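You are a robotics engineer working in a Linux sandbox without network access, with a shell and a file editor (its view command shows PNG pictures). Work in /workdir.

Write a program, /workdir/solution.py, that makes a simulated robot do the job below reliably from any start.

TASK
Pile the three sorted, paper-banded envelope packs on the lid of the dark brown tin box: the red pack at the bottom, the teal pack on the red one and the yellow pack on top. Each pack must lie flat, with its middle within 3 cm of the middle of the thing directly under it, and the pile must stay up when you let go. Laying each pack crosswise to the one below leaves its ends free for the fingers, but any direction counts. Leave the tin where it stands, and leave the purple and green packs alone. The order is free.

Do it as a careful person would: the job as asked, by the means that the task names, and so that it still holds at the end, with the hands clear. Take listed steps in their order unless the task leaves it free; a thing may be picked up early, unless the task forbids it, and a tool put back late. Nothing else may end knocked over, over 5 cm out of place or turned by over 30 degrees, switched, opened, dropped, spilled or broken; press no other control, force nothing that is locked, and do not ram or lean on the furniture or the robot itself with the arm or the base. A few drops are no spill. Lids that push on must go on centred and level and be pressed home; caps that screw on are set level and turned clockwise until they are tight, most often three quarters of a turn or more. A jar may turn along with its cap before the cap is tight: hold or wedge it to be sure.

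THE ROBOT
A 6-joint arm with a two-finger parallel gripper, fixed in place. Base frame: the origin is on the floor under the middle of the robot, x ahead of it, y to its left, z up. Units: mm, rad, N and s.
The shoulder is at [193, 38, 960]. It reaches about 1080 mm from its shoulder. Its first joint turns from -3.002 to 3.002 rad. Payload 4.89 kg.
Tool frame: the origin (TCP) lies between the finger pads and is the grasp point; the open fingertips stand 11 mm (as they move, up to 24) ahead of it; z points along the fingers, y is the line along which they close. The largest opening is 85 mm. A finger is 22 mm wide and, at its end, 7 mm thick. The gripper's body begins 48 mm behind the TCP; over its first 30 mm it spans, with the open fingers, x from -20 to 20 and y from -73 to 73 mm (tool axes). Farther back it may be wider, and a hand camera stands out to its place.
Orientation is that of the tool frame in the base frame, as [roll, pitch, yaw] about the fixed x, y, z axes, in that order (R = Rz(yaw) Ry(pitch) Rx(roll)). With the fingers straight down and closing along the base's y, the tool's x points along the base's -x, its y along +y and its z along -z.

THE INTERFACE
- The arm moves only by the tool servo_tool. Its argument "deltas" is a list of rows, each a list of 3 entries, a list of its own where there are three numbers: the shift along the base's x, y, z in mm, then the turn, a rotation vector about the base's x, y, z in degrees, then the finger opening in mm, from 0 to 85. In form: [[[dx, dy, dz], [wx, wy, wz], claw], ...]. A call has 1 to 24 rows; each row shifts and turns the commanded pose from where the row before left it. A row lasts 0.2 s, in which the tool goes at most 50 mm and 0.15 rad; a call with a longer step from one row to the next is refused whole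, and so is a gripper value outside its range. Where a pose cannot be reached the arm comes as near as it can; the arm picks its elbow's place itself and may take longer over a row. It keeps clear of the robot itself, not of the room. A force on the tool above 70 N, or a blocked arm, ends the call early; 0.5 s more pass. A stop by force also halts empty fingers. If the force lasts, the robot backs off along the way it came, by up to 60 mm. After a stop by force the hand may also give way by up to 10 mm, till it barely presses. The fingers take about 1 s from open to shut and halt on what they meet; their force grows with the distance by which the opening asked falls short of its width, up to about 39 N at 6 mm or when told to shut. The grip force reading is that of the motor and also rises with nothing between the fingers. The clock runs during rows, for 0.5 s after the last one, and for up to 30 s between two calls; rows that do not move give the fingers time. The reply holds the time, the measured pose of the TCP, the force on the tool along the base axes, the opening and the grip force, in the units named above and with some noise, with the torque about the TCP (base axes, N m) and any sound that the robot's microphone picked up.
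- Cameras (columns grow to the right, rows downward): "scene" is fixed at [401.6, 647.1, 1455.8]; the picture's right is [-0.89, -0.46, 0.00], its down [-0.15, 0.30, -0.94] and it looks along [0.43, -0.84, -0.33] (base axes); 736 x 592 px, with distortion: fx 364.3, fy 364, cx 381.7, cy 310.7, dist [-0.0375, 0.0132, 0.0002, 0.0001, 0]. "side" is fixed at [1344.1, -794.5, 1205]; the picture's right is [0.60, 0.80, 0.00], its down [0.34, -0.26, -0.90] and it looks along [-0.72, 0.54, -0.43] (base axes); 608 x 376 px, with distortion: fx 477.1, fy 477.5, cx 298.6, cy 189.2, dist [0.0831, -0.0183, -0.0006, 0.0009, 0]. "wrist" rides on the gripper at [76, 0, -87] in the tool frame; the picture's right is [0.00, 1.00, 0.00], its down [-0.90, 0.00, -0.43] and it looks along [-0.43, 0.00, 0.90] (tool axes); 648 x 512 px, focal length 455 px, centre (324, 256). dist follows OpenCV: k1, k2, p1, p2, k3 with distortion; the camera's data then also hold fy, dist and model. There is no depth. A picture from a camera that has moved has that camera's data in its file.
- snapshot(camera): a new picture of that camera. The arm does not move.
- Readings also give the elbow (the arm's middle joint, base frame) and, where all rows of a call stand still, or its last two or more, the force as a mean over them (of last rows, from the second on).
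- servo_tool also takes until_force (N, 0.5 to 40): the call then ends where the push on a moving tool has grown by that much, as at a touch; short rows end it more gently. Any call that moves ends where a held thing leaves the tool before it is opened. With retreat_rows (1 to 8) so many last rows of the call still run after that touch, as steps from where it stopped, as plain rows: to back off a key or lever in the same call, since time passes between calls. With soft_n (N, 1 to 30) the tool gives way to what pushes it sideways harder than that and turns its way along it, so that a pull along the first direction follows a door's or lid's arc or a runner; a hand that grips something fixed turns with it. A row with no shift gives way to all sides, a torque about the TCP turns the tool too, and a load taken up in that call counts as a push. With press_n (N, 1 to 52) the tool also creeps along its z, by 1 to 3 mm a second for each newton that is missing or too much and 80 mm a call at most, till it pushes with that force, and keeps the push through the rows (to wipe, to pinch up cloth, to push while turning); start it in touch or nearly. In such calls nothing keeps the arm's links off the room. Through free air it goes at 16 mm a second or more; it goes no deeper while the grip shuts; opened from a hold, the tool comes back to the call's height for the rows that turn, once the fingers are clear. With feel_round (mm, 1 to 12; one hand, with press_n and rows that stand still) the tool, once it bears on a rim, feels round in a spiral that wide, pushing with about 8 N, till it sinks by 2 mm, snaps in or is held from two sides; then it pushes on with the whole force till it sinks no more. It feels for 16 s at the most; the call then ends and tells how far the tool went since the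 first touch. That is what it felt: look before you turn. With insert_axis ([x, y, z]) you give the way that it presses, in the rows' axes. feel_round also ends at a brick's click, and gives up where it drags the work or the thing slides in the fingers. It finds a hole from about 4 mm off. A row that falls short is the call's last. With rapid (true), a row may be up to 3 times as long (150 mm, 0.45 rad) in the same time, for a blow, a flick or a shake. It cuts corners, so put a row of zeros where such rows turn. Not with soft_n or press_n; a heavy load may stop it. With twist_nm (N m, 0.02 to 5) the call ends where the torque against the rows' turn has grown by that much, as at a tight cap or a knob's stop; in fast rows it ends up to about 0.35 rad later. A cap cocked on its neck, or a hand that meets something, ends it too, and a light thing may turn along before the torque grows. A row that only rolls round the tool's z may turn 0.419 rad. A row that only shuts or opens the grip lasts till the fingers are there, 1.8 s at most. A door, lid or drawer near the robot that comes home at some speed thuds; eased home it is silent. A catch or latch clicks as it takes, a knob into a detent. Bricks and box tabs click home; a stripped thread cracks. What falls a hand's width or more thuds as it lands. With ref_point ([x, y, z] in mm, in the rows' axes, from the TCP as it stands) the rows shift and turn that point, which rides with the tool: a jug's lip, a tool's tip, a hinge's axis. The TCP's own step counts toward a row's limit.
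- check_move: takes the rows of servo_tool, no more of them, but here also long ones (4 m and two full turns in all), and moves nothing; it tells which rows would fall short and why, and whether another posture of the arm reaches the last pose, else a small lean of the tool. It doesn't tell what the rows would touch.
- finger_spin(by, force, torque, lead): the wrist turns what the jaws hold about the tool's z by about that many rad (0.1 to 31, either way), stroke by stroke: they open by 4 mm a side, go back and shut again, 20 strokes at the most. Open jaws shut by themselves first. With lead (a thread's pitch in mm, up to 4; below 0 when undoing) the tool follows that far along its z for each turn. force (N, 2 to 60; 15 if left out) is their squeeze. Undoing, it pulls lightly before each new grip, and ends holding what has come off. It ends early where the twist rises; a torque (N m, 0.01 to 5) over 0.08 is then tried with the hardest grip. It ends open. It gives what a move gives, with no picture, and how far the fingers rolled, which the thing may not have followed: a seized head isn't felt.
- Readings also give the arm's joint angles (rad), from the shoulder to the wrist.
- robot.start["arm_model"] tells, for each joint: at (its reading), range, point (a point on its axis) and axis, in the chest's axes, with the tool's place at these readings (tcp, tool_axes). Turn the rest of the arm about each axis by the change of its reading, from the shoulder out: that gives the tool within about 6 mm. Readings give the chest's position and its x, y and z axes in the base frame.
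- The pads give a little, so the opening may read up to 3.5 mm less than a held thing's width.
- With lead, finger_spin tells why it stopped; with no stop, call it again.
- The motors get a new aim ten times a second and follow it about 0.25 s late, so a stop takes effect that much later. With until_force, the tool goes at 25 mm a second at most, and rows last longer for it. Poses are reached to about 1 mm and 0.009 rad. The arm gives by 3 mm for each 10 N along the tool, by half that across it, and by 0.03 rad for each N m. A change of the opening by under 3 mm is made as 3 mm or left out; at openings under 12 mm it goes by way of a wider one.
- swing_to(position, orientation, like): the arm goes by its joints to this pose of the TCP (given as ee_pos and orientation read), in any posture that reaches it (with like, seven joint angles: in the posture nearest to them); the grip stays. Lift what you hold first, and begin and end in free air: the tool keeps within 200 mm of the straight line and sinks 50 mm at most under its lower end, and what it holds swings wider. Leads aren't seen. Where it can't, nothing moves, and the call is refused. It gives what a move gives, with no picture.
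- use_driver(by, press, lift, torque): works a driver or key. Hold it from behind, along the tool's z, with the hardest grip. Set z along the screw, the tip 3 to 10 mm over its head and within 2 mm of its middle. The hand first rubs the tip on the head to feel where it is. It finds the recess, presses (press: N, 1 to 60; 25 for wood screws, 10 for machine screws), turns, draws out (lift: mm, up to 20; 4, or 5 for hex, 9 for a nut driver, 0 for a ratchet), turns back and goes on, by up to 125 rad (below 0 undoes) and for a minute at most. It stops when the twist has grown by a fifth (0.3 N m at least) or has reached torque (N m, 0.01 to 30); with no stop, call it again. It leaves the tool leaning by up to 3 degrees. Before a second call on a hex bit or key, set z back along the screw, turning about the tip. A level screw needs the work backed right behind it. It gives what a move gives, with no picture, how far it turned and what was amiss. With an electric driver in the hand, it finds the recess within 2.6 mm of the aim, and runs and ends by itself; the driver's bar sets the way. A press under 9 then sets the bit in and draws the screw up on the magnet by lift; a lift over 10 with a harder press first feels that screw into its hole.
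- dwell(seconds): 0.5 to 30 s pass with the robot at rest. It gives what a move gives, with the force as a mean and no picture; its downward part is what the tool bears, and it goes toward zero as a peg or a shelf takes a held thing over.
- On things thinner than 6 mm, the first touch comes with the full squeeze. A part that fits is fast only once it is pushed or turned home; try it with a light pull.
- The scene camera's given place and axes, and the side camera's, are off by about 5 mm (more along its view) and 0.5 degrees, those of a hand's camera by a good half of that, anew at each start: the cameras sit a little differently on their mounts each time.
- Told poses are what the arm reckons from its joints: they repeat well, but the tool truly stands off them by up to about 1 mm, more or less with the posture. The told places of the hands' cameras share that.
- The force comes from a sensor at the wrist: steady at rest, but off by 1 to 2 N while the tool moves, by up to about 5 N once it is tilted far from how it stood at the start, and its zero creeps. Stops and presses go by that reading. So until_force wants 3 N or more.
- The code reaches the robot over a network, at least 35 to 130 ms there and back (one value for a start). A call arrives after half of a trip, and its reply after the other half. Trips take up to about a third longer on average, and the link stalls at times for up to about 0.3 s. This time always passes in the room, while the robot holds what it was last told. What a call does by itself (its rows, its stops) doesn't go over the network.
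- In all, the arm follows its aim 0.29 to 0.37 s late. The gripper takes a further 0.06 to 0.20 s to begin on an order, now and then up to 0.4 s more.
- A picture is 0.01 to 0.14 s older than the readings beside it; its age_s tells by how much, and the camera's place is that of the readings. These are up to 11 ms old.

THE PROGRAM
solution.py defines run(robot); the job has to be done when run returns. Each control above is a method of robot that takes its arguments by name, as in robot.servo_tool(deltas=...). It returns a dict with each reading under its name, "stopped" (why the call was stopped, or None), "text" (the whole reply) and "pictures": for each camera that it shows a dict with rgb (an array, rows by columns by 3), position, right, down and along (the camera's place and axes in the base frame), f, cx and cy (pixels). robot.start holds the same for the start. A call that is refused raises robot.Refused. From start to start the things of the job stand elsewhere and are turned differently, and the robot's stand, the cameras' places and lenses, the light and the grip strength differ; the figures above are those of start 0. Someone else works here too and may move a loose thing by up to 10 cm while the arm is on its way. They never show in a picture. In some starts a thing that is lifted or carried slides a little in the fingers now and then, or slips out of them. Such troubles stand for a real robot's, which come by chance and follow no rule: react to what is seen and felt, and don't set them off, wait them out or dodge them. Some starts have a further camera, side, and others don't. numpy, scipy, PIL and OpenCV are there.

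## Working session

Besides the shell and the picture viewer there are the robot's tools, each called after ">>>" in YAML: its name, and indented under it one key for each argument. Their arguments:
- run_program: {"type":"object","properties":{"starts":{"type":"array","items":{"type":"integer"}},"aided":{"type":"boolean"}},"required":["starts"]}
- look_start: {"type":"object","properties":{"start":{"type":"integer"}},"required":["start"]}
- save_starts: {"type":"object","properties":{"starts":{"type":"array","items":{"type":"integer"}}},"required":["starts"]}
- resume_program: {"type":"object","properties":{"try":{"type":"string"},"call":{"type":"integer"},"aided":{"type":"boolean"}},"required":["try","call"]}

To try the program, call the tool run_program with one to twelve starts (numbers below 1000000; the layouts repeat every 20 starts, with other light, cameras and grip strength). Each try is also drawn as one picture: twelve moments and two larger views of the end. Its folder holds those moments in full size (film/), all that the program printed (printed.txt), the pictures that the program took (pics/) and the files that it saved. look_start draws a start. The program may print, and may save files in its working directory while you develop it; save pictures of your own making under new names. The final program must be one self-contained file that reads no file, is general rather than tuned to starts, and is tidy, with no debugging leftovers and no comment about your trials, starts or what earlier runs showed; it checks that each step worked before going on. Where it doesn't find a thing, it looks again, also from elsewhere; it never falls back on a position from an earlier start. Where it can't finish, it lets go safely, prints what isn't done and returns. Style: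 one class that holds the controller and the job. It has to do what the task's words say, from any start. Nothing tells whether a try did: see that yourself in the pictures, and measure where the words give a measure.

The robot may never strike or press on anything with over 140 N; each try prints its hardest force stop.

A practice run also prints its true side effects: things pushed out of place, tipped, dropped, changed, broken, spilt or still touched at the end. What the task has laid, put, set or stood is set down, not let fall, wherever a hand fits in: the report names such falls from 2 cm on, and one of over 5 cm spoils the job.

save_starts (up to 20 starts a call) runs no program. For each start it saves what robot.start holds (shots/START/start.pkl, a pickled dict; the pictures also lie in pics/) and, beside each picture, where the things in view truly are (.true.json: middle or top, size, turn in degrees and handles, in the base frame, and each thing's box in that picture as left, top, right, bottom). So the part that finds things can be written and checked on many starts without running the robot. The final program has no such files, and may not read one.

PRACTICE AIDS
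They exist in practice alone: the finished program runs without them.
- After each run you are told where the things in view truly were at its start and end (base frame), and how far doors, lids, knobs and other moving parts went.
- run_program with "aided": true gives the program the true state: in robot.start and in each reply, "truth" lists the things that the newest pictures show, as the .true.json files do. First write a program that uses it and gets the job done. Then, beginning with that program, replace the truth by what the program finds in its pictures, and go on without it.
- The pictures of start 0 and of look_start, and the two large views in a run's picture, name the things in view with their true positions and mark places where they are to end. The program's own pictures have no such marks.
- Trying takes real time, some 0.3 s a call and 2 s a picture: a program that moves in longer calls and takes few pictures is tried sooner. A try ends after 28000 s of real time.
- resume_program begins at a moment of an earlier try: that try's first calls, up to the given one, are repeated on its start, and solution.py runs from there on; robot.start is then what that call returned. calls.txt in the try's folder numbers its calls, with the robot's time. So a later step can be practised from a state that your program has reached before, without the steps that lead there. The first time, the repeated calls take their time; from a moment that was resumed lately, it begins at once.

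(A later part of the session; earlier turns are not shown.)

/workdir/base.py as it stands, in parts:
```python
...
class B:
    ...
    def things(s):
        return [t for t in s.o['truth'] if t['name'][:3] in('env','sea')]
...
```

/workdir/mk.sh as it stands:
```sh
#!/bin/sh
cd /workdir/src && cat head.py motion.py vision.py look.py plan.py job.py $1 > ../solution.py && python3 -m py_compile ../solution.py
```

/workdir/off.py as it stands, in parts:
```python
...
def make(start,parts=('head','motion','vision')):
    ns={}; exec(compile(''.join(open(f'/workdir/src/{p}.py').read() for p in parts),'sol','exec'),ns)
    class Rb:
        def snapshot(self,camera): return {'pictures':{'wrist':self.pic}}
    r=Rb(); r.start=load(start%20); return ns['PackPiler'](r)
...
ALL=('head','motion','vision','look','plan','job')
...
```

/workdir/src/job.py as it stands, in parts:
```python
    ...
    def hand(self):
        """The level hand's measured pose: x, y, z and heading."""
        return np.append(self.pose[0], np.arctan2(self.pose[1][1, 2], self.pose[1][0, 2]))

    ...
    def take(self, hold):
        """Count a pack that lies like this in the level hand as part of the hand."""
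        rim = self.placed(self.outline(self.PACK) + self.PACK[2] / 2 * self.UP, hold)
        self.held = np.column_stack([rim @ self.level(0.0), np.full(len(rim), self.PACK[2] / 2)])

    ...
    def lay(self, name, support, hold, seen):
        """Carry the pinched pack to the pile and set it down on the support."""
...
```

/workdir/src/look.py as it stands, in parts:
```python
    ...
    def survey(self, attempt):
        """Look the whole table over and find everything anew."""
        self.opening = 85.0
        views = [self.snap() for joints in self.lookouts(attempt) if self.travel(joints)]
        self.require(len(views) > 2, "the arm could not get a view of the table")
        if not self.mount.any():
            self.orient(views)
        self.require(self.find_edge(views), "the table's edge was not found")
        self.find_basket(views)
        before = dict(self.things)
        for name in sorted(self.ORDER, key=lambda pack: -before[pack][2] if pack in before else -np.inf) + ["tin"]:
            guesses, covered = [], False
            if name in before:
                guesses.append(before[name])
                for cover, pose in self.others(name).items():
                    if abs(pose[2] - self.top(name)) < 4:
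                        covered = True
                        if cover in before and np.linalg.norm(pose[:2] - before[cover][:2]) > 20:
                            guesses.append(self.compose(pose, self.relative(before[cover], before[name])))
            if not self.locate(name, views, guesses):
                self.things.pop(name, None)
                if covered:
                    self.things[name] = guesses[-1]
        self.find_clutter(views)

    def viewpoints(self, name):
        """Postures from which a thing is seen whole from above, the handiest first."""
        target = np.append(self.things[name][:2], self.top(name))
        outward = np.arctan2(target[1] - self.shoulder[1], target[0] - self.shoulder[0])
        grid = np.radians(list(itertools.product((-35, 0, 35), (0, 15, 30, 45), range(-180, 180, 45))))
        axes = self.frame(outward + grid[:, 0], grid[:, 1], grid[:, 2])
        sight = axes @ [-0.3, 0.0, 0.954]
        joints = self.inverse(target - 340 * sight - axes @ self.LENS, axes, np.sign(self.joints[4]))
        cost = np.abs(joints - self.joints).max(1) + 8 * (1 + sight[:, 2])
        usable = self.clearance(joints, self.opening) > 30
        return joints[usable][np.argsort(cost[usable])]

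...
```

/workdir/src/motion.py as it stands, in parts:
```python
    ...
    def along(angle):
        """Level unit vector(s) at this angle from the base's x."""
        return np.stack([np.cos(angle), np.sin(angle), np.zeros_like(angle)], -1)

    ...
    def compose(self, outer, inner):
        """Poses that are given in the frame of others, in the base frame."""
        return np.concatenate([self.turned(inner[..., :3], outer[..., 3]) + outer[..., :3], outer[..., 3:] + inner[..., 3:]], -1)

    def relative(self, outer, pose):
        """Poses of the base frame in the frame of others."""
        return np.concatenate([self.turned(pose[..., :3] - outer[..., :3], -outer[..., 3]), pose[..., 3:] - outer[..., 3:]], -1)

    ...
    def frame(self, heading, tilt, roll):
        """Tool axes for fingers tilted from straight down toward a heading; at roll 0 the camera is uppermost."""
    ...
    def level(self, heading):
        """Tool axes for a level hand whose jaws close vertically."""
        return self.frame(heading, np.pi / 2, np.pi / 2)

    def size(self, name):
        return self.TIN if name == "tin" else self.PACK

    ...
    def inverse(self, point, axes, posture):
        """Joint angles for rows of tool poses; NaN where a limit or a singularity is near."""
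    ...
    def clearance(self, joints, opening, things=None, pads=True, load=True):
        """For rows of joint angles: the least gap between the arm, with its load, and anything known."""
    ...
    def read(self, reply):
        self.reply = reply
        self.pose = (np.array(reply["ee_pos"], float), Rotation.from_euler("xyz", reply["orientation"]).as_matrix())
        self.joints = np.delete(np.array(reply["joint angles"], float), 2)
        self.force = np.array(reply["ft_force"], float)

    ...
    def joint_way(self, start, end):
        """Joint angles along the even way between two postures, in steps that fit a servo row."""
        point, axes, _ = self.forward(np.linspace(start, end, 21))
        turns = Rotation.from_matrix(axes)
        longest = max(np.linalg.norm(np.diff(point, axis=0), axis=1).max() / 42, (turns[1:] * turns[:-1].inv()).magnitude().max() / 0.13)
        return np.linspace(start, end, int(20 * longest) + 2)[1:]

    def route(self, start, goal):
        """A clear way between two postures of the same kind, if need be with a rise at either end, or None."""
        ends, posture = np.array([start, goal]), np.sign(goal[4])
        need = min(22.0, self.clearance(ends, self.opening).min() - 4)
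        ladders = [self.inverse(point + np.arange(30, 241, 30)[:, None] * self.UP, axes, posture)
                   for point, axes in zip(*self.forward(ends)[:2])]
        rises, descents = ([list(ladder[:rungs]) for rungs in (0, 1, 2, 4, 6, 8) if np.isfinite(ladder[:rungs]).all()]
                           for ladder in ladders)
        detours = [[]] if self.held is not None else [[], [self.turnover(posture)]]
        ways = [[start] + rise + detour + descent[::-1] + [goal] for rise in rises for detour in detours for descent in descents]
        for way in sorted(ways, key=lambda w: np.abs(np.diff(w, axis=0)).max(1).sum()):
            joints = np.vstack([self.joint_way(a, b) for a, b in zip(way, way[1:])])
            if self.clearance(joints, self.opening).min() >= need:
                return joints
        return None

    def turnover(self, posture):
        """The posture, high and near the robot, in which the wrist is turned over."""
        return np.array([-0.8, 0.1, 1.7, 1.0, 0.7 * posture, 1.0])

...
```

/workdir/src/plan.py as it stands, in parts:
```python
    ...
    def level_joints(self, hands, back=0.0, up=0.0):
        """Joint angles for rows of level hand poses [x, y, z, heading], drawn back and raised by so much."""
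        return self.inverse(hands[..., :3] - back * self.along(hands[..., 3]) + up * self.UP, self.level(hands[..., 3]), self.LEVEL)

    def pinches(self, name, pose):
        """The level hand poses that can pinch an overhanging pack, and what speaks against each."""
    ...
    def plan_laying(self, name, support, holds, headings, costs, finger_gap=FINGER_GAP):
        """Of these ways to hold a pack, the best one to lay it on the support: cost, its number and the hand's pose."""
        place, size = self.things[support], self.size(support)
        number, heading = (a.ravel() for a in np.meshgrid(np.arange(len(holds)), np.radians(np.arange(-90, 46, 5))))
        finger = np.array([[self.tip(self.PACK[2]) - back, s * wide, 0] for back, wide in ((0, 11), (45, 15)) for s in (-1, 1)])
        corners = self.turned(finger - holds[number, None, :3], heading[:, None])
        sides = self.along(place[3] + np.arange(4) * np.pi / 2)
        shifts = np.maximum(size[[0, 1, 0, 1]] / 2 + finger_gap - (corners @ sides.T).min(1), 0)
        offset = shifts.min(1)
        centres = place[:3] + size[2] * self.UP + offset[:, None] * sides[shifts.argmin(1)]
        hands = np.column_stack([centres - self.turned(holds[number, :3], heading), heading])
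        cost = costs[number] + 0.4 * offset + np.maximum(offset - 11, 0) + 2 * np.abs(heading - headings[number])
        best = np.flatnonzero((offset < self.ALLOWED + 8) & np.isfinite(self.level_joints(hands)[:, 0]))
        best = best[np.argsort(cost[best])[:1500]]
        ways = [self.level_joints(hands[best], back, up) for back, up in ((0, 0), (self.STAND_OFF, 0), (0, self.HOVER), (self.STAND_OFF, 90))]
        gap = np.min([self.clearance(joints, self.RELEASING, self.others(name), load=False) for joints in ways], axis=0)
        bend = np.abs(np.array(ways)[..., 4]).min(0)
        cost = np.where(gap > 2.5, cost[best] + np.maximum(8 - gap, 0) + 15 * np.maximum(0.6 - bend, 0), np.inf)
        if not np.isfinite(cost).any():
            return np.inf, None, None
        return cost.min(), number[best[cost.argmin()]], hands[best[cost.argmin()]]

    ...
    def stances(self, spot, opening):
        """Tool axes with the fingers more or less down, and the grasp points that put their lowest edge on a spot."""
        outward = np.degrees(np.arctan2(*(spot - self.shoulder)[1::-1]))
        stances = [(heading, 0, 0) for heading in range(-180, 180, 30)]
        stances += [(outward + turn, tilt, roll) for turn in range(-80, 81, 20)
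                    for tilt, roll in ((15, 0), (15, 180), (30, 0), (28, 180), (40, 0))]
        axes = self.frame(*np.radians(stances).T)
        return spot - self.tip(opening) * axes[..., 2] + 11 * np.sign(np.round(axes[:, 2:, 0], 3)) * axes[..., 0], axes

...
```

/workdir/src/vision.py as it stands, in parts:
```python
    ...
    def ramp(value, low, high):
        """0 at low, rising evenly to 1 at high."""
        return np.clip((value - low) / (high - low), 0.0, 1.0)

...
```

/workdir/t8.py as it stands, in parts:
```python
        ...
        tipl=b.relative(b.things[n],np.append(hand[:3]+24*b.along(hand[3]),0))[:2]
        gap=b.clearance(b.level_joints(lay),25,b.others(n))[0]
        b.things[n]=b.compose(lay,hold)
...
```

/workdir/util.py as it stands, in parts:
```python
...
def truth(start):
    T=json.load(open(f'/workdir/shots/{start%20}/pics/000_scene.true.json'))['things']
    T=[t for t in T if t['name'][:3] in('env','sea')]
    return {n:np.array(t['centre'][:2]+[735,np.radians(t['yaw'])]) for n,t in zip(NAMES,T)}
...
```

View /workdir/runs/013_start5/film.png

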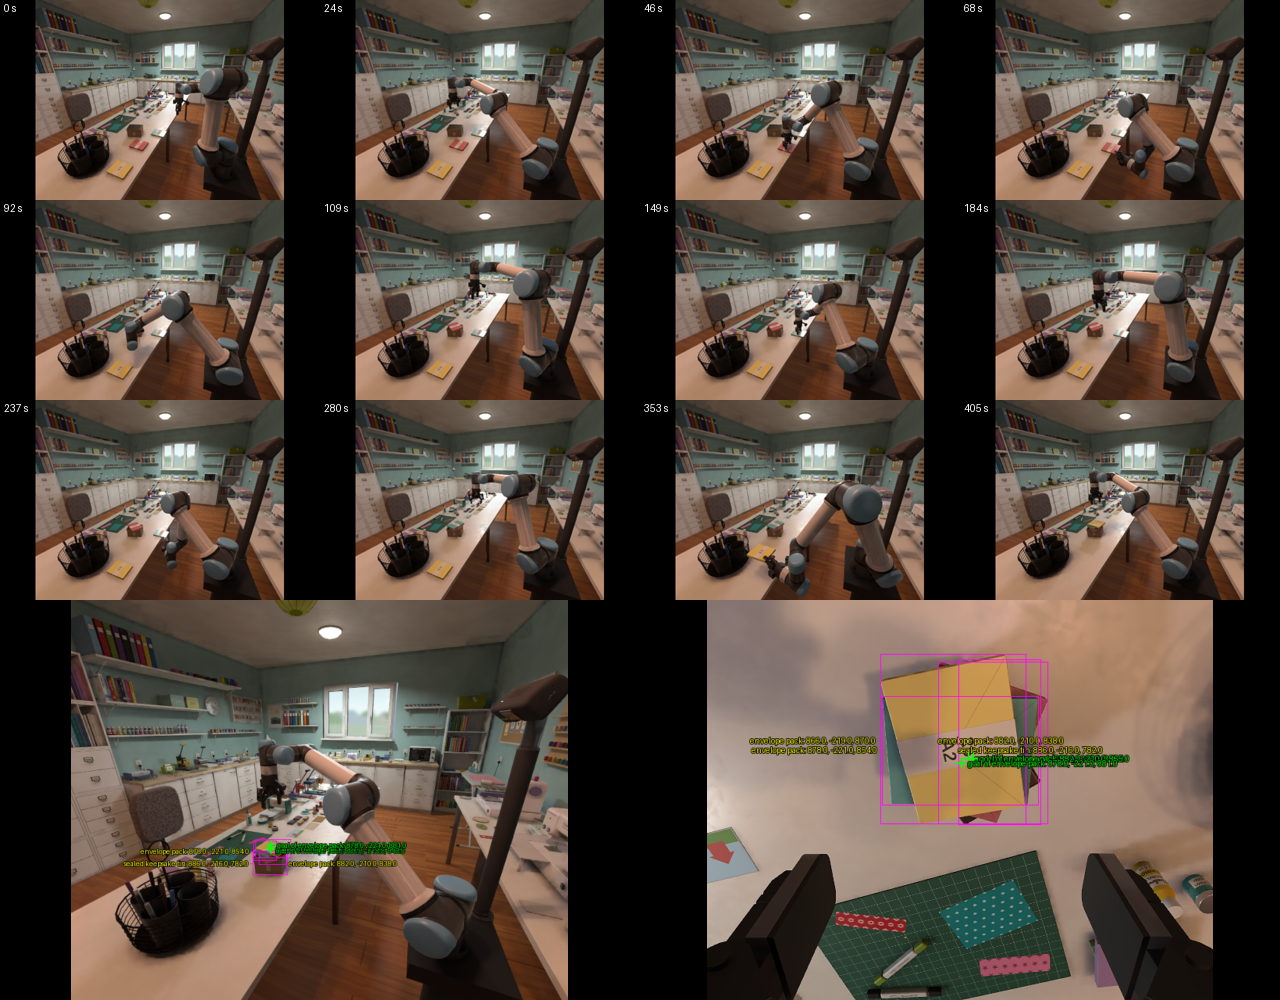

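```bash
cd /workdir && python3 - <<'EOF'
def sub(f,a,b):
    s=open('src/'+f).read(); assert s.count(a)==1,(f,a,s.count(a)); open('src/'+f,'w').write(s.replace(a,b))
sub('plan.py','''        return self.inverse(hands[..., :3] - back * self.along(hands[..., 3]) + up * self.UP, self.level(hands[..., 3]), self.LEVEL)
''','''        points = hands[..., :3] - back * self.along(hands[..., 3]) + up * self.UP
        joints = self.inverse(points, self.level(hands[..., 3]), self.LEVEL)
        # With the last joint turned the other way, the forearm would be under the hand.
        return np.where(joints[..., 5:] > 0, joints, np.nan)
''')
sub('look.py','''                if covered:
                    self.things[name] = guesses[-1]
''','''                if covered:
                    self.things[name] = guesses[-1]
            elif covered and np.linalg.norm(self.things[name][:3] - before[name][:3]) < 8:
                self.things[name] = before[name]  # It was measured better while it lay open.
''')
s=open('t8.py').read()
s=s.replace("        gap=b.clearance(","""        b.opening=70; b.held=None; r0=b.route(b.inverse(np.array([700,-300,1065.]),b.frame(0,0,np.pi),1)[0],b.inverse(pt+[0,0,110],ax,1)[0]) is not None or 'NOROUTE0'
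        b.opening=44; r1=b.route(b.turnover(-1),b.level_joints(hand,55)[0]) is not None or 'NOROUTE1'
        keep=b.things.pop(n); b.take(hold); b.opening=0; up=hand.copy(); up[2]=lay[2]+42; r2=b.route(b.level_joints(up)[0],b.level_joints(lay,0,42)[0]) is not None or 'NOROUTE2'
        b.held=None; b.things[n]=b.compose(lay,hold); b.opening=85; r3=b.route(b.level_joints(lay,55,90)[0],b.turnover(-1)) is not None or 'NOROUTE3'
        if not all(r is True for r in (r0,r1,r2,r3)): print('   !!!',r0,r1,r2,r3)
        gap=b.clearance(""")
open('t8.py','w').write(s)
EOF
./mk.sh dev.py; (python3 t8.py '(0,1,2,3,4,5,6,7,8,9)' > v/p1.txt 2>&1 &  python3 t8.py '(11,14,10,12,13,15,16,17,18,19)' > v/p2.txt 2>&1; wait); cat v/p1.txt v/p2.txt | awk '/LAYOUT|!!!|NO|Error/ || /cost (1[6-9]|[2-9][0-9])/'
```

```text
LAYOUT 0 tin [ 800. -364.] -111
LAYOUT 1 tin [ 865. -192.] -129
   teal [ 728. -370.] [ 728. -370.] [ 624. -370.] tilt 0 | pinch h -22 tip [-52. -34.] cost 21.4 | lay h 10 rel yaw 42 off 14.3 gap 3.4 t 13.8
   yellow [675. 259.] [675. 259.] [624. 259.] tilt 0 | pinch h 0 tip [-52.  34.] cost 16.5 | lay h -55 rel yaw -88 off 11.5 gap 4.5 t 11.4
LAYOUT 2 tin [ 725. -379.] -19
LAYOUT 3 tin [ 621. -253.] -90
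LAYOUT 4 tin [ 811. -349.] -153
   teal [ 787. -615.] [ 787. -615.] [ 624. -590.] tilt 28 | pinch h -22 tip [-52. -34.] cost 22.3 | lay h -10 rel yaw 40 off 15.1 gap 2.9 t 11.1
   yellow [672. -62.] [672. -62.] [624. -62.] tilt 0 | pinch h -22 tip [-52.  35.] cost 20.0 | lay h -40 rel yaw -30 off 15.3 gap 4.7 t 13.1
LAYOUT 5 tin [ 886. -216.] -162
   teal [ 651. -317.] [ 651. -317.] [ 624. -317.] tilt 0 | pinch h -53 tip [-52.  35.] cost 21.8 | lay h 20 rel yaw -75 off 12.0 gap 4.6 t 13.1
LAYOUT 6 tin [ 898. -356.] -168
   teal [ 850. -671.] [ 850. -671.] [ 624. -671.] tilt 40 | pinch h -30 tip [-52.  35.] cost 23.6 | lay h -30 rel yaw 27 off 20.4 gap 9.0 t 10.9
LAYOUT 7 tin [829. -87.] 145
LAYOUT 8 tin [ 729. -352.] 32
   teal [ 672. -582.] [ 672. -582.] [ 624. -582.] tilt 0 | pinch h -22 tip [-52. -34.] cost 22.4 | lay h -10 rel yaw 38 off 16.1 gap 4.4 t 6.5
   yellow [686.  66.] [686.  66.] [624. 191.] tilt 0 | pinch h 7 tip [-52.  34.] cost 19.3 | lay h -65 rel yaw -85 off 12.1 gap 3.0 t 13.4
LAYOUT 9 tin [ 723. -242.] -40
   !!! True NOROUTE1 True True
LAYOUT 11 tin [ 825. -246.] -160
   teal [ 949. -433.] [ 949. -433.] [ 624. -433.] tilt 28 | pinch h -30 tip [-52.  35.] cost 22.6 | lay h -30 rel yaw 30 off 19.7 gap 8.9 t 12.7
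LAYOUT 14 tin [ 774. -161.] 24
   teal [ 702. -317.] [ 702. -317.] [ 575. -492.] tilt 0 | pinch h -30 tip [-52.  35.] cost 23.0 | lay h -20 rel yaw 30 off 19.7 gap 8.9 t 9.4
LAYOUT 10 tin [ 879. -245.] -170
   teal [ 700. -311.] [ 700. -311.] [ 575. -311.] tilt 0 | pinch h -53 tip [-52.  35.] cost 26.9 | lay h -35 rel yaw 40 off 22.4 gap 7.9 t 11.4
LAYOUT 12 tin [ 750. -357.] 162
LAYOUT 13 tin [ 713. -451.] 159
   red [ 813. -266.] [ 733. -266.] [ 624. -216.] tilt 0 | pinch h -38 tip [-52.  35.] cost 21.0 | lay h -75 rel yaw -17 off 17.6 gap 10.0 t 1.8
   teal [ 673. -679.] [ 673. -679.] [ 624. -679.] tilt 15 | pinch h -30 tip [-52. -34.] cost 21.0 | lay h 0 rel yaw 68 off 12.0 gap 4.0 t 4.1
LAYOUT 15 tin [859. -91.] -77
LAYOUT 16 tin [ 672. -399.] 127
LAYOUT 17 tin [ 818. -186.] -32
LAYOUT 18 tin [ 852. -370.] 110
LAYOUT 19 tin [ 797. -145.] -28
```

```bash
cd /workdir && grep -A5 'LAYOUT 9' v/p1.txt; cat > t10.py <<'EOF'
from off import *
np.set_printoptions(precision=1,suppress=True,linewidth=220)
b=make(9,ALL); b.things=truth(9); b.edge=(597.,0.); b.basket=np.array([992.,232]); b.opening=44
b.things['yellow'][:2]=624,204; b.things.pop('red'); b.things.pop('teal')
H,c=b.pinches('yellow',b.things['yellow']); 
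s=b.turnover(-1); seen=set()
for h in H:
    if round(h[3],2) in seen: continue
    seen.add(round(h[3],2)); g=b.level_joints(h,55)[0]; r=b.route(s,g); print(h[:3],np.degrees(h[3]).round(),g,b.clearance(g,44),None if r is None else len(r))
    if r is None:
        print(b.clearance(b.level_joints(h+np.arange(0,241,30)[:,None]*[0,0,1,0],55),44))
        print(b.clearance(b.joint_way(s,b.level_joints(h,55,120)[0]),44))
EOF
python3 t10.py
```

```text
LAYOUT 9 tin [ 723. -242.] -40
   !!! True NOROUTE1 True True
   red [866. -35.] [866. -35.] [624. -35.] tilt 0 | pinch h -30 tip [-49. -31.] cost 7.1 | lay h -10 rel yaw 60 off 10.8 gap 9.8 t 1.6
   teal [ 770. -439.] [ 770. -439.] [ 624. -439.] tilt 0 | pinch h -30 tip [-52.  35.] cost 13.7 | lay h -50 rel yaw -40 off 8.4 gap 4.2 t 8.1
   yellow [723. 204.] [723. 204.] [624. 204.] tilt 0 | pinch h 22 tip [-52.  34.] cost 13.3 | lay h -55 rel yaw -58 off 11.1 gap 9.2 t 11.0
[549.7 178.7 743. ] -22.0 [ 0.6  0.9  2.2  1.5 -2.5  1.6] [27.] 23
[548.7 175.8 743. ] -15.0 [ 0.5  0.9  2.3  1.6 -2.3  1.6] [35.7] 22
[548.1 172.7 743. ] -7.0 [ 0.3  0.9  2.4  1.8 -2.   1.6] [38.] 22
[547.8 169.5 743. ] 0.0 [ 0.2  0.9  2.5  1.9 -1.7  1.6] [17.5] 21
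[551.9 163.2 743. ] 15.0 [-0.2  1.   2.6  2.  -1.1  1.6] [9.8] 21
[559.3 158.2 743. ] 38.0 [-0.6  0.9  2.5  1.9 -0.3  1.6] [15.7] 21
[557.8 169.8 743. ] 7.0 [-0.   0.9  2.6  1.9 -1.4  1.6] [8.1] 21
[556.2 170.6 743. ] 22.0 [-0.4  1.   2.6  2.  -0.8  1.6] [9.1] 21
[554.3 174.7 743. ] 30.0 [-0.5  1.   2.6  2.  -0.6  1.6] [8.8] 22
```

```bash
cd /workdir && sed -i "s/b.things\['yellow'\]\[:2\]=624,204; b.things.pop('red'); b.things.pop('teal')/b.things['red'][:2]=624,-35/; s/b.pinches('yellow',b.things\['yellow'\])/b.pinches('red',b.things['red'])/; s/if round(h\[3\],2) in seen: continue/pass/; s/; print(h\[:3\]/\n    if r is None: print(h[:3]/" t10.py; python3 t10.py | head -20
```

```text
[552.8 -54.8 743. ] -38.0 [-0.   0.9  2.4  1.8 -2.2  1.6] [24.5] None
[24.5 18.5 31.1 43.7 43.7 43.7 43.7 43.7 43.7]
[62.5 63.9 65.3 66.9 68.5 70.1 70.2 70.2 70.2 70.2 70.2 70.2 62.8 55.4 49.  43.7]
[554.3 -57.4 743. ] -30.0 [-0.2  0.9  2.5  1.9 -1.9  1.6] [26.1] None
[26.1 20.5 32.4 49.9 63.7 69.3 69.3 69.3 69.3]
[62.3 63.5 64.7 66.  67.3 68.7 70.2 70.2 70.2 70.2 70.2 70.2 70.2 70.2 63.7]
[552.8 -51.3 743. ] -38.0 [-0.   0.9  2.4  1.8 -2.2  1.6] [24.5] None
[24.5 18.5 31.1 42.7 42.7 42.7 42.7 42.7 42.7]
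[62.5 63.9 65.4 66.9 68.5 70.2 70.2 70.2 70.2 70.2 70.2 69.8 61.7 54.3 47.9 42.7]
[554.3 -54.  743. ] -30.0 [-0.2  0.9  2.5  1.9 -1.9  1.6] [26.1] None
[26.1 20.5 32.4 49.9 63.7 67.7 67.7 67.7 67.7]
[62.2 63.3 64.5 65.7 67.  68.3 69.7 70.2 70.2 70.2 70.2 70.2 70.2 70.2 70.2 63.7]
[552.8 -47.9 743. ] -38.0 [-0.   0.9  2.4  1.8 -2.2  1.6] [24.5] None
[24.5 18.5 31.1 41.7 41.7 41.7 41.7 41.7 41.7]
[62.5 63.9 65.4 67.  68.6 70.2 70.2 70.2 70.2 70.2 70.2 68.8 60.6 53.2 46.8 41.7]
[554.3 -50.5 743. ] -30.0 [-0.2  0.9  2.5  1.9 -1.9  1.6] [26.1] None
[26.1 20.5 32.4 49.9 63.7 66.2 66.2 66.2 66.2]
[62.3 63.4 64.5 65.8 67.1 68.4 69.8 70.2 70.2 70.2 70.2 70.2 70.2 70.2 70.2 63.7]
[552.8 -44.4 743. ] -38.0 [ 0.   0.9  2.4  1.8 -2.2  1.6] [24.5] None
[24.5 18.5 31.1 40.7 40.7 40.7 40.7 40.7 40.7]Exception ignored on flushing sys.stdout:
BrokenPipeError: [Errno 32] Broken pipe
```

```bash
cd /workdir && python3 - <<'EOF'
def sub(f,a,b):
    s=open('src/'+f).read(); assert s.count(a)==1,(f,a,s.count(a)); open('src/'+f,'w').write(s.replace(a,b))
sub('motion.py','''        need = min(22.0, self.clearance(ends, self.opening).min() - 4)
''','''        room = self.clearance(ends, self.opening).min() - 3
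''')
sub('motion.py','''        for way in sorted(ways, key=lambda w: np.abs(np.diff(w, axis=0)).max(1).sum()):
            joints = np.vstack([self.joint_way(a, b) for a, b in zip(way, way[1:])])
            if self.clearance(joints, self.opening).min() >= need:
                return joints
        return None
''','''        ways.sort(key=lambda way: np.abs(np.diff(way, axis=0)).max(1).sum())
        for margin, way in itertools.product((22.0, 14.0, 7.0), ways):
            joints = np.vstack([self.joint_way(a, b) for a, b in zip(way, way[1:])])
            if self.clearance(joints, self.opening).min() >= min(margin, room):
                return joints
        return None
''')
sub('plan.py','''        best = np.flatnonzero(''','''        if name != self.ORDER[-1]:  # The next pack is laid best over a long side that faces the arm.
            facing = np.abs(np.sin(heading + holds[number, 3] - self.outward(place) + np.radians(12)))
            cost += 20 * self.ramp(facing, 0.75, 0.15)
        best = np.flatnonzero(''')
sub('plan.py','''np.degrees(np.arctan2(*(spot - self.shoulder)[1::-1]))''','np.degrees(self.outward(spot))')
sub('look.py','''        outward = np.arctan2(target[1] - self.shoulder[1], target[0] - self.shoulder[0])
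''','')
sub('look.py','self.frame(outward + grid','self.frame(self.outward(target) + grid')
sub('motion.py','''    def size(self, name):''','''    def outward(self, place):
        """The heading from the shoulder to a place."""
        return np.arctan2(place[1] - self.shoulder[1], place[0] - self.shoulder[0])

    def size(self, name):''')
EOF
./mk.sh dev.py; (python3 t8.py '(0,1,2,3,4,5,6,7,8,9)' > v/p1.txt 2>&1 &  python3 t8.py '(11,14,10,12,13,15,16,17,18,19)' > v/p2.txt 2>&1; wait); cat v/p1.txt v/p2.txt | awk '/LAYOUT|!!!|NO|Error/ || /off (1[4-9]|[2-9][0-9])/ || /gap 2/'
```

```text
LAYOUT 0 tin [ 800. -364.] -111
LAYOUT 1 tin [ 865. -192.] -129
LAYOUT 2 tin [ 725. -379.] -19
LAYOUT 3 tin [ 621. -253.] -90
LAYOUT 4 tin [ 811. -349.] -153
   teal [ 787. -615.] [ 787. -615.] [ 624. -615.] tilt 28 | pinch h -38 tip [-52.  35.] cost 28.1 | lay h -5 rel yaw 28 off 21.9 gap 6.2 t 9.2
LAYOUT 5 tin [ 886. -216.] -162
   teal [ 651. -317.] [ 651. -317.] [ 624. -317.] tilt 0 | pinch h -45 tip [-52.  35.] cost 23.8 | lay h -10 rel yaw -22 off 16.9 gap 4.0 t 12.6
LAYOUT 6 tin [ 898. -356.] -168
   teal [ 850. -671.] [ 850. -671.] [ 624. -671.] tilt 40 | pinch h -30 tip [-52.  35.] cost 21.8 | lay h -5 rel yaw -28 off 15.8 gap 4.0 t 9.3
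LAYOUT 7 tin [829. -87.] 145
LAYOUT 8 tin [ 729. -352.] 32
LAYOUT 9 tin [ 723. -242.] -40
LAYOUT 11 tin [ 825. -246.] -160
LAYOUT 14 tin [ 774. -161.] 24
LAYOUT 10 tin [ 879. -245.] -170
LAYOUT 12 tin [ 750. -357.] 162
LAYOUT 13 tin [ 713. -451.] 159
   red [ 813. -266.] [ 813. -266.] [ 624. -291.] tilt 0 | pinch h -7 tip [-52. -34.] cost 26.7 | lay h -5 rel yaw 23 off 17.2 gap 9.3 t 1.4
   teal [ 673. -679.] [ 673. -679.] [ 624. -679.] tilt 15 | pinch h -45 tip [-52.  35.] cost 29.4 | lay h -15 rel yaw 27 off 23.3 gap 8.7 t 3.4
LAYOUT 15 tin [859. -91.] -77
LAYOUT 16 tin [ 672. -399.] 127
LAYOUT 17 tin [ 818. -186.] -32
LAYOUT 18 tin [ 852. -370.] 110
LAYOUT 19 tin [ 797. -145.] -28
```

```bash
cd /workdir && cat > t17.py <<'EOF'
from off import *
np.set_printoptions(precision=0,suppress=True,linewidth=220)
print('dev',np.arange(-90,90,10.))
for s in (4,13,10,7,3,6):
  for ys in (-550,-330,0,200):
    b=make(s,ALL); T=truth(s); b.edge=(548. if s in (3,10) else 597.,0.); b.things={'tin':T['tin'],'yellow':np.array([b.edge[0]+27,ys,735,0])}
    H,c=b.pinches('yellow',b.things['yellow']); 
    if not len(H): continue
    holds=b.relative(H,b.things['yellow']); o=b.outward(T['tin']); out=[]
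    for d in np.radians(np.arange(-90,90,10.)):
        b.things['red']=np.array([*T['tin'][:2],830,o+d]); b.things['tin'][3]=o+d+.8
        out.append(b.plan_laying('yellow','red',holds,H[:,3],c)[0])
    print(s,'%4d'%ys,np.array(out))
EOF
python3 t17.py
```

```text
dev [-90. -80. -70. -60. -50. -40. -30. -20. -10.   0.  10.  20.  30.  40.  50.  60.  70.  80.]
4 -550 [ 9.  9. 10. 13. 14. 15. 17. 20. 23. 23. 18. 12. 10.  9.  9.  8.  8.  8.]
4 -330 [10. 10. 11. 13. 13. 13. 17. 22. 25. 25. 26. 26. 17. 10. 10.  9.  9. 10.]
4    0 [ 9.  9. 10. 13. 14. 15. 16. 20. 23. 23. 20. 12. 10.  9.  9.  8.  8.  8.]
4  200 [ 9. 10. 10. 10. 10. 12. 15. 17. 16. 13. 12. 11. 11. 10. 10. 10.  9.  9.]
13 -550 [ 9.  9. 10. 13. 15. 15. 17. 23. 23. 23. 18. 12. 11. 10.  9.  9.  9.  8.]
13 -330 [10. 10. 11. 13. 13. 13. 17. 23. 25. 25. 26. 26. 17. 10. 10. 10.  9.  9.]
13    0 [ 9.  9. 10. 14. 14. 15. 17. 23. 23. 23. 20. 12. 11. 10.  9.  9.  9.  8.]
13  200 [ 9. 11. 10. 10. 10. 11. 15. 17. 16. 14. 13. 12. 11. 11. 10. 10. 10.  9.]
10 -550 [ 9.  9. 10. 13. 15. 16. 18. 21. 23. 24. 21. 15. 11.  9.  8.  8.  8.  9.]
10 -330 [11. 11. 12. 13. 15. 19. 21. 22. 25. 30. 30. 31. 23. 14. 10. 10. 10. 11.]
10    0 [ 9.  9. 11. 15. 19. 20. 23. 23. 23. 24. 24. 17. 11.  9.  8.  8.  8.  9.]
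10  200 [10. 11. 10. 10. 11. 12. 15. 19. 22. 16. 12. 11. 11. 11. 10. 10. 10. 10.]
7 -550 [ 9. 10. 11. 14. 15. 15. 18. 22. 24. 24. 19. 12. 10.  8.  8.  8.  9.  9.]
7 -330 [10. 11. 12. 13. 13. 15. 18. 23. 25. 26. 27. 27. 18. 10.  9.  9.  9. 10.]
7    0 [ 9. 10. 11. 14. 14. 14. 18. 22. 24. 24. 21. 12. 10.  8.  8.  8.  9.  9.]
7  200 [10. 10. 10. 10. 12. 13. 17. 16. 15. 13. 12. 11. 10. 10. 10.  9. 10. 10.]
3 -550 [ 9. 11. 13. 16. 17. 20. 23. 23. 23. 23. 23. 16. 11.  9.  9.  9.  8.  9.]
3 -330 [11. 11. 13. 17. 20. 20. 23. 27. 30. 30. 30. 31. 32. 21. 12. 10. 10. 10.]
3    0 [ 9. 13. 19. 19. 21. 22. 24. 23. 23. 23. 25. 20. 11.  9.  9.  9.  8.  9.]
3  200 [11. 11. 11. 12. 13. 22. 22. 23. 25. 18. 12. 12. 11. 11. 11. 10. 10. 10.]
6 -550 [ 9.  9. 10. 12. 14. 15. 16. 20. 24. 24. 17. 12.  9.  9.  9.  8.  8.  8.]
6 -330 [10. 10. 11. 12. 13. 13. 15. 19. 24. 25. 26. 26. 15. 10.  9.  9.  9. 10.]
6    0 [ 9.  9. 10. 13. 14. 14. 16. 19. 24. 24. 18. 11.  9.  9.  9.  8.  8.  8.]
6  200 [ 9. 10. 10. 10. 10. 12. 14. 17. 15. 13. 12. 11. 11. 10. 10. 10.  9.  9.]
```

```bash
cd /workdir && sed -i 's/+ np.radians(12)))/+ np.radians(5)))/; s/cost += 20 \* self.ramp(facing, 0.75, 0.15)/cost += 17 * self.ramp(facing, 0.7, 0.35)/' src/plan.py && ./mk.sh dev.py; (python3 t8.py '(0,1,2,3,4,5,6,7,8,9)' > v/p1.txt 2>&1 &  python3 t8.py '(11,14,10,12,13,15,16,17,18,19)' > v/p2.txt 2>&1; wait); cat v/p1.txt v/p2.txt | awk '/LAYOUT|!!!|NO|Error/ || /off (1[4-9]|[2-9][0-9])/ || /gap 2/'
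```

```text
LAYOUT 0 tin [ 800. -364.] -111
LAYOUT 1 tin [ 865. -192.] -129
LAYOUT 2 tin [ 725. -379.] -19
LAYOUT 3 tin [ 621. -253.] -90
   teal [ 815. -336.] [ 775. -416.] [ 575. -436.] tilt 0 | pinch h -60 tip [-52.  35.] cost 31.5 | lay h -60 rel yaw -18 off 18.3 gap 8.8 t 8.6
LAYOUT 4 tin [ 811. -349.] -153
LAYOUT 5 tin [ 886. -216.] -162
   teal [ 651. -317.] [ 651. -317.] [ 624. -317.] tilt 0 | pinch h -45 tip [-52.  35.] cost 23.8 | lay h -10 rel yaw -22 off 16.9 gap 4.0 t 15.7
LAYOUT 6 tin [ 898. -356.] -168
LAYOUT 7 tin [829. -87.] 145
LAYOUT 8 tin [ 729. -352.] 32
LAYOUT 9 tin [ 723. -242.] -40
LAYOUT 11 tin [ 825. -246.] -160
LAYOUT 14 tin [ 774. -161.] 24
LAYOUT 10 tin [ 879. -245.] -170
LAYOUT 12 tin [ 750. -357.] 162
LAYOUT 13 tin [ 713. -451.] 159
   red [ 813. -266.] [ 733. -266.] [ 624. -216.] tilt 0 | pinch h -38 tip [-52.  35.] cost 26.4 | lay h -20 rel yaw 38 off 22.0 gap 8.9 t 1.3
LAYOUT 15 tin [859. -91.] -77
   teal [ 920. -383.] [ 920. -383.] [ 624. -383.] tilt 28 | pinch h -68 tip [-52.  35.] cost 28.8 | lay h -50 rel yaw -20 off 14.8 gap 7.4 t 14.4
LAYOUT 16 tin [ 672. -399.] 127
LAYOUT 17 tin [ 818. -186.] -32
LAYOUT 18 tin [ 852. -370.] 110
LAYOUT 19 tin [ 797. -145.] -28
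```

>>> run_program:
  starts: [4,6,7,8,9,10,11,12,13,14,15,16]
  aided: true

```text
start 4: the program ran to its end; ended at 363 s after 212 calls; force stops 0; side effects: none; picture: runs/014_start4/film.png
truly, at the start (base frame, mm): envelope pack middle [868.0, -177.0, 743.0], turned 0.0 degrees; sealed keepsake tin middle [811.0, -349.0, 782.0], turned -153.0 degrees; envelope pack middle [787.0, -615.0, 743.0], turned 0.0 degrees; envelope pack middle [672.0, -62.0, 743.0], turned 0.0 degrees
truly, at the end (base frame, mm): envelope pack middle [806.0, -345.0, 838.0], turned -88.0 degrees; sealed keepsake tin middle [811.0, -349.0, 782.0], turned -153.0 degrees; envelope pack middle [798.0, -345.0, 854.0], turned 16.0 degrees; envelope pack middle [801.0, -340.0, 870.0], turned -50.0 degrees
truly, parts that move: turning tool caddy basket turns from 0 (shut) to 360 (open) degrees: -0 at the start, -0 to -0 on the way, -0 at the end
Done: the red pack lies 5 mm from the middle of the tin.
Done: the teal pack lies 8 mm from the middle of the red pack.
Done: the yellow pack lies 6 mm from the middle of the teal pack.
time 363.1 calls 212 pics 41

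start 6: the program ran to its end; ended at 354 s after 198 calls; force stops 0; side effects: none; picture: runs/014_start6/film.png
truly, at the start (base frame, mm): envelope pack middle [814.0, -198.0, 743.0], turned 0.0 degrees; sealed keepsake tin middle [898.0, -356.0, 782.0], turned -168.0 degrees; envelope pack middle [850.0, -671.0, 743.0], turned 0.0 degrees; envelope pack middle [661.0, -67.0, 743.0], turned 0.0 degrees
truly, at the end (base frame, mm): envelope pack middle [894.0, -348.0, 838.0], turned -59.0 degrees; sealed keepsake tin middle [898.0, -356.0, 782.0], turned -168.0 degrees; envelope pack middle [885.0, -353.0, 854.0], turned 52.0 degrees; envelope pack middle [877.0, -346.0, 870.0], turned -23.0 degrees
Done: the red pack lies 6 mm from the middle of the tin.
Done: the teal pack lies 11 mm from the middle of the red pack.
Done: the yellow pack lies 11 mm from the middle of the teal pack.
time 354.3 calls 198 pics 40

start 7: the program ran to its end; ended at 530 s after 288 calls; force stops 0; side effects: envelope pack is still touched; picture: runs/014_start7/film.png
truly, at the start (base frame, mm): envelope pack middle [730.0, 89.0, 743.0], turned 0.0 degrees; sealed keepsake tin middle [829.0, -87.0, 782.0], turned 145.0 degrees; envelope pack middle [848.0, -265.0, 743.0], turned 0.0 degrees; envelope pack middle [747.0, 225.0, 743.0], turned 0.0 degrees
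truly, at the end (base frame, mm): envelope pack middle [820.0, -96.0, 838.0], turned 32.0 degrees; sealed keepsake tin middle [829.0, -87.0, 782.0], turned 145.0 degrees; envelope pack middle [811.0, -84.0, 854.0], turned -7.0 degrees; envelope pack middle [625.0, 227.0, 743.0], turned 0.0 degrees; black caddy cup middle [937.0, 197.0, 827.0], turned -90.0 degrees; felt pen middle [935.0, 282.0, 860.0], turned -90.0 degrees; felt pen middle [944.0, 334.0, 860.0], turned -90.0 degrees; black caddy cup middle [965.0, 303.0, 827.0], turned -90.0 degrees
truly, parts that move: turning tool caddy basket turns from 0 (shut) to 360 (open) degrees: -0 at the start, -0 to -0 on the way, -0 at the end
Looking again: the yellow pack has been moved.
Looking again: the yellow pack has been moved.
Looking again: the yellow pack has been moved.
DEV ABORT the yellow pack has been moved
time 530.3 calls 288 pics 57

start 8: the program ran to its end; ended at 541 s after 283 calls; force stops 0; side effects: envelope pack is still touched; picture: runs/014_start8/film.png
truly, at the start (base frame, mm): envelope pack middle [795.0, -145.0, 743.0], turned 0.0 degrees; sealed keepsake tin middle [729.0, -352.0, 782.0], turned 32.0 degrees; envelope pack middle [672.0, -582.0, 743.0], turned 0.0 degrees; envelope pack middle [686.0, 66.0, 743.0], turned 0.0 degrees
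truly, at the end (base frame, mm): envelope pack middle [724.0, -340.0, 838.0], turned 12.0 degrees; sealed keepsake tin middle [729.0, -352.0, 782.0], turned 32.0 degrees; envelope pack middle [726.0, -333.0, 854.0], turned -41.0 degrees; envelope pack middle [626.0, 191.0, 743.0], turned 0.0 degrees; black caddy cup middle [937.0, 197.0, 827.0], turned -90.0 degrees; felt pen middle [935.0, 282.0, 860.0], turned -90.0 degrees; felt pen middle [944.0, 334.0, 860.0], turned -90.0 degrees; black caddy cup middle [965.0, 303.0, 827.0], turned -90.0 degrees
truly, parts that move: turning tool caddy basket turns from 0 (shut) to 360 (open) degrees: -0 at the start, -0 to -0 on the way, -0 at the end
Looking again: the yellow pack has been moved.
Looking again: the yellow pack has been moved.
Looking again: the yellow pack has been moved.
DEV ABORT the yellow pack has been moved
time 540.5 calls 283 pics 56

start 9: the program ran to its end; ended at 350 s after 205 calls; force stops 0; side effects: none; picture: runs/014_start9/film.png
truly, at the start (base frame, mm): envelope pack middle [866.0, -35.0, 743.0], turned 0.0 degrees; sealed keepsake tin middle [723.0, -242.0, 782.0], turned -40.0 degrees; envelope pack middle [770.0, -439.0, 743.0], turned 0.0 degrees; envelope pack middle [723.0, 204.0, 743.0], turned 0.0 degrees
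truly, at the end (base frame, mm): envelope pack middle [708.0, -244.0, 838.0], turned 28.0 degrees; sealed keepsake tin middle [723.0, -242.0, 782.0], turned -40.0 degrees; envelope pack middle [704.0, -235.0, 854.0], turned 0.0 degrees; envelope pack middle [703.0, -229.0, 870.0], turned -55.0 degrees
truly, parts that move: turning tool caddy basket turns from 0 (shut) to 360 (open) degrees: -0 at the start, -0 to -0 on the way, -0 at the end
Done: the red pack lies 16 mm from the middle of the tin.
Done: the teal pack lies 10 mm from the middle of the red pack.
Done: the yellow pack lies 7 mm from the middle of the teal pack.
time 350.0 calls 205 pics 41

start 10: the program ran to its end; ended at 344 s after 204 calls; force stops 0; side effects: none; picture: runs/014_start10/film.png
truly, at the start (base frame, mm): envelope pack middle [772.0, -51.0, 743.0], turned 0.0 degrees; sealed keepsake tin middle [879.0, -245.0, 782.0], turned -170.0 degrees; envelope pack middle [700.0, -311.0, 743.0], turned 0.0 degrees; envelope pack middle [691.0, 205.0, 743.0], turned 0.0 degrees
truly, at the end (base frame, mm): envelope pack middle [864.0, -255.0, 838.0], turned 56.0 degrees; sealed keepsake tin middle [879.0, -245.0, 782.0], turned -170.0 degrees; envelope pack middle [859.0, -247.0, 854.0], turned 27.0 degrees; envelope pack middle [856.0, -239.0, 870.0], turned -36.0 degrees
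truly, parts that move: turning tool caddy basket turns from 0 (shut) to 360 (open) degrees: -0 at the start, -0 to -0 on the way, -0 at the end
Done: the red pack lies 18 mm from the middle of the tin.
Done: the teal pack lies 9 mm from the middle of the red pack.
Done: the yellow pack lies 9 mm from the middle of the teal pack.
time 344.2 calls 204 pics 42

start 11: the program ran to its end; ended at 354 s after 202 calls; force stops 0; side effects: none; picture: runs/014_start11/film.png
truly, at the start (base frame, mm): envelope pack middle [705.0, -49.0, 743.0], turned 0.0 degrees; sealed keepsake tin middle [825.0, -246.0, 782.0], turned -160.0 degrees; envelope pack middle [949.0, -433.0, 743.0], turned 0.0 degrees; envelope pack middle [902.0, 68.0, 743.0], turned 0.0 degrees
truly, at the end (base frame, mm): envelope pack middle [820.0, -239.0, 838.0], turned -82.0 degrees; sealed keepsake tin middle [825.0, -246.0, 782.0], turned -160.0 degrees; envelope pack middle [814.0, -241.0, 854.0], turned 56.0 degrees; envelope pack middle [803.0, -235.0, 870.0], turned 9.0 degrees
truly, parts that move: turning tool caddy basket turns from 0 (shut) to 360 (open) degrees: -0 at the start, -0 to -0 on the way, -0 at the end
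Done: the red pack lies 8 mm from the middle of the tin.
Done: the teal pack lies 6 mm from the middle of the red pack.
Done: the yellow pack lies 12 mm from the middle of the teal pack.
time 353.9 calls 202 pics 40

start 12: the program ran to its end; ended at 343 s after 186 calls; force stops 0; side effects: envelope pack is still touched; picture: runs/014_start12/film.png
truly, at the start (base frame, mm): envelope pack middle [661.0, -192.0, 743.0], turned 0.0 degrees; sealed keepsake tin middle [750.0, -357.0, 782.0], turned 162.0 degrees; envelope pack middle [655.0, -508.0, 743.0], turned 0.0 degrees; envelope pack middle [765.0, 34.0, 743.0], turned 0.0 degrees; felt pen middle [935.0, 282.0, 860.0], turned -90.0 degrees; black caddy cup middle [937.0, 197.0, 827.0], turned -90.0 degrees
truly, at the end (base frame, mm): envelope pack middle [751.0, -363.0, 880.0], turned 28.0 degrees; sealed keepsake tin middle [750.0, -357.0, 782.0], turned 162.0 degrees; envelope pack middle [655.0, -508.0, 743.0], turned 0.0 degrees; envelope pack middle [765.0, 34.0, 743.0], turned 0.0 degrees; chipboard picture postcard middle [980.0, -660.0, 736.0], turned -90.0 degrees
Looking again: the red pack has been moved.
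Looking again: the red pack has been moved.
Looking again: the tin has been moved.
DEV ABORT the tin has been moved
time 342.6 calls 186 pics 37

start 13: the program ran to its end; ended at 84 s after 63 calls; force stops 0; side effects: none; picture: runs/014_start13/film.png
truly, at the start (base frame, mm): envelope pack middle [813.0, -266.0, 743.0], turned 0.0 degrees; sealed keepsake tin middle [713.0, -451.0, 782.0], turned 159.0 degrees; envelope pack middle [673.0, -679.0, 743.0], turned 0.0 degrees; envelope pack middle [709.0, -81.0, 743.0], turned 0.0 degrees
truly, at the end (base frame, mm): envelope pack middle [813.0, -266.0, 743.0], turned 0.0 degrees; sealed keepsake tin middle [713.0, -451.0, 782.0], turned 159.0 degrees; envelope pack middle [673.0, -679.0, 743.0], turned 0.0 degrees; envelope pack middle [709.0, -81.0, 743.0], turned 0.0 degrees; felt pen middle [885.0, 282.0, 860.0], turned -90.0 degrees
Looking again: the tin was not found.
Looking again: the tin was not found.
Looking again: the tin was not found.
DEV ABORT the tin was not found
time 83.4 calls 63 pics 20

start 14: the program ran to its end; ended at 207 s after 110 calls; force stops 0; side effects: envelope pack is still touched; picture: runs/014_start14/film.png
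truly, at the start (base frame, mm): envelope pack middle [662.0, -7.0, 743.0], turned 0.0 degrees; sealed keepsake tin middle [774.0, -161.0, 782.0], turned 24.0 degrees; envelope pack middle [702.0, -317.0, 743.0], turned 0.0 degrees; envelope pack middle [850.0, 98.0, 743.0], turned 0.0 degrees; black caddy cup middle [887.0, 247.0, 827.0], turned -90.0 degrees; felt pen middle [885.0, 332.0, 860.0], turned -90.0 degrees; felt pen middle [894.0, 384.0, 860.0], turned -91.0 degrees; felt pen middle [937.0, 322.0, 860.0], turned -91.0 degrees; black caddy cup middle [916.0, 353.0, 827.0], turned -90.0 degrees; turning tool caddy basket middle [954.0, 285.0, 804.0], turned to -0.0 degrees (shut 0.0, open 360.0); black caddy cup middle [993.0, 218.0, 827.0], turned -90.0 degrees
truly, at the end (base frame, mm): envelope pack middle [662.0, -7.0, 743.0], turned 0.0 degrees; sealed keepsake tin middle [774.0, -161.0, 782.0], turned 24.0 degrees; envelope pack middle [702.0, -317.0, 743.0], turned 0.0 degrees; envelope pack middle [850.0, 98.0, 743.0], turned 0.0 degrees; black caddy cup middle [887.0, 247.0, 827.0], turned -90.0 degrees; black caddy cup middle [993.0, 218.0, 827.0], turned -90.0 degrees; turning tool caddy middle [954.0, 285.0, 743.0], turned -90.0 degrees; turning tool caddy basket middle [954.0, 285.0, 804.0], turned to -0.0 degrees (shut 0.0, open 360.0); felt pen middle [885.0, 332.0, 860.0], turned -90.0 degrees; paint bottle middle [1100.0, -5.0, 784.0], turned -140.0 degrees; felt pen middle [937.0, 322.0, 860.0], turned -91.0 degrees; black caddy cup middle [916.0, 353.0, 827.0], turned -90.0 degrees
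truly, parts that move: turning tool caddy basket turns from 0 (shut) to 360 (open) degrees: -0 at the start, -0 to -0 on the way, -0 at the end
Looking again: the red pack is not under the fingers.
Looking again: the red pack is not under the fingers.
Looking again: the red pack is not under the fingers.
DEV ABORT the red pack is not under the fingers
time 207.2 calls 110 pics 30

start 15: the program ran to its end; ended at 345 s after 193 calls; force stops 0; side effects: none; picture: runs/014_start15/film.png
truly, at the start (base frame, mm): envelope pack middle [796.0, 66.0, 743.0], turned 0.0 degrees; sealed keepsake tin middle [859.0, -91.0, 782.0], turned -77.0 degrees; envelope pack middle [920.0, -383.0, 743.0], turned 0.0 degrees; envelope pack middle [768.0, 234.0, 743.0], turned 0.0 degrees
truly, at the end (base frame, mm): envelope pack middle [856.0, -91.0, 838.0], turned 37.0 degrees; sealed keepsake tin middle [859.0, -91.0, 782.0], turned -77.0 degrees; envelope pack middle [845.0, -80.0, 854.0], turned 15.0 degrees; envelope pack middle [842.0, -69.0, 870.0], turned -37.0 degrees; black caddy cup middle [937.0, 197.0, 827.0], turned -90.0 degrees; black caddy cup middle [1043.0, 168.0, 827.0], turned -90.0 degrees; felt pen middle [935.0, 282.0, 860.0], turned -90.0 degrees
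truly, parts that move: turning tool caddy basket turns from 0 (shut) to 360 (open) degrees: -0 at the start, -0 to -0 on the way, -0 at the end
Done: the red pack lies 4 mm from the middle of the tin.
Done: the teal pack lies 15 mm from the middle of the red pack.
Done: the yellow pack lies 11 mm from the middle of the teal pack.
time 344.5 calls 193 pics 39

start 16: the program ran to its end; ended at 325 s after 176 calls; force stops 0; side effects: envelope pack is still touched; picture: runs/014_start16/film.png
truly, at the start (base frame, mm): envelope pack middle [828.0, -127.0, 743.0], turned 0.0 degrees; sealed keepsake tin middle [672.0, -399.0, 782.0], turned 127.0 degrees; envelope pack middle [843.0, -506.0, 743.0], turned 0.0 degrees; envelope pack middle [722.0, 7.0, 743.0], turned 0.0 degrees
truly, at the end (base frame, mm): envelope pack middle [669.0, -401.0, 880.0], turned 9.0 degrees; sealed keepsake tin middle [672.0, -399.0, 782.0], turned 127.0 degrees; envelope pack middle [843.0, -506.0, 743.0], turned 0.0 degrees; envelope pack middle [722.0, 7.0, 743.0], turned 0.0 degrees
truly, parts that move: turning tool caddy basket turns from 0 (shut) to 360 (open) degrees: -0 at the start, -0 to -0 on the way, -0 at the end
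Looking again: the red pack has been moved.
Looking again: the red pack has been moved.
Looking again: the red pack has been moved.
DEV ABORT the tin has been moved
time 324.9 calls 176 pics 36
```

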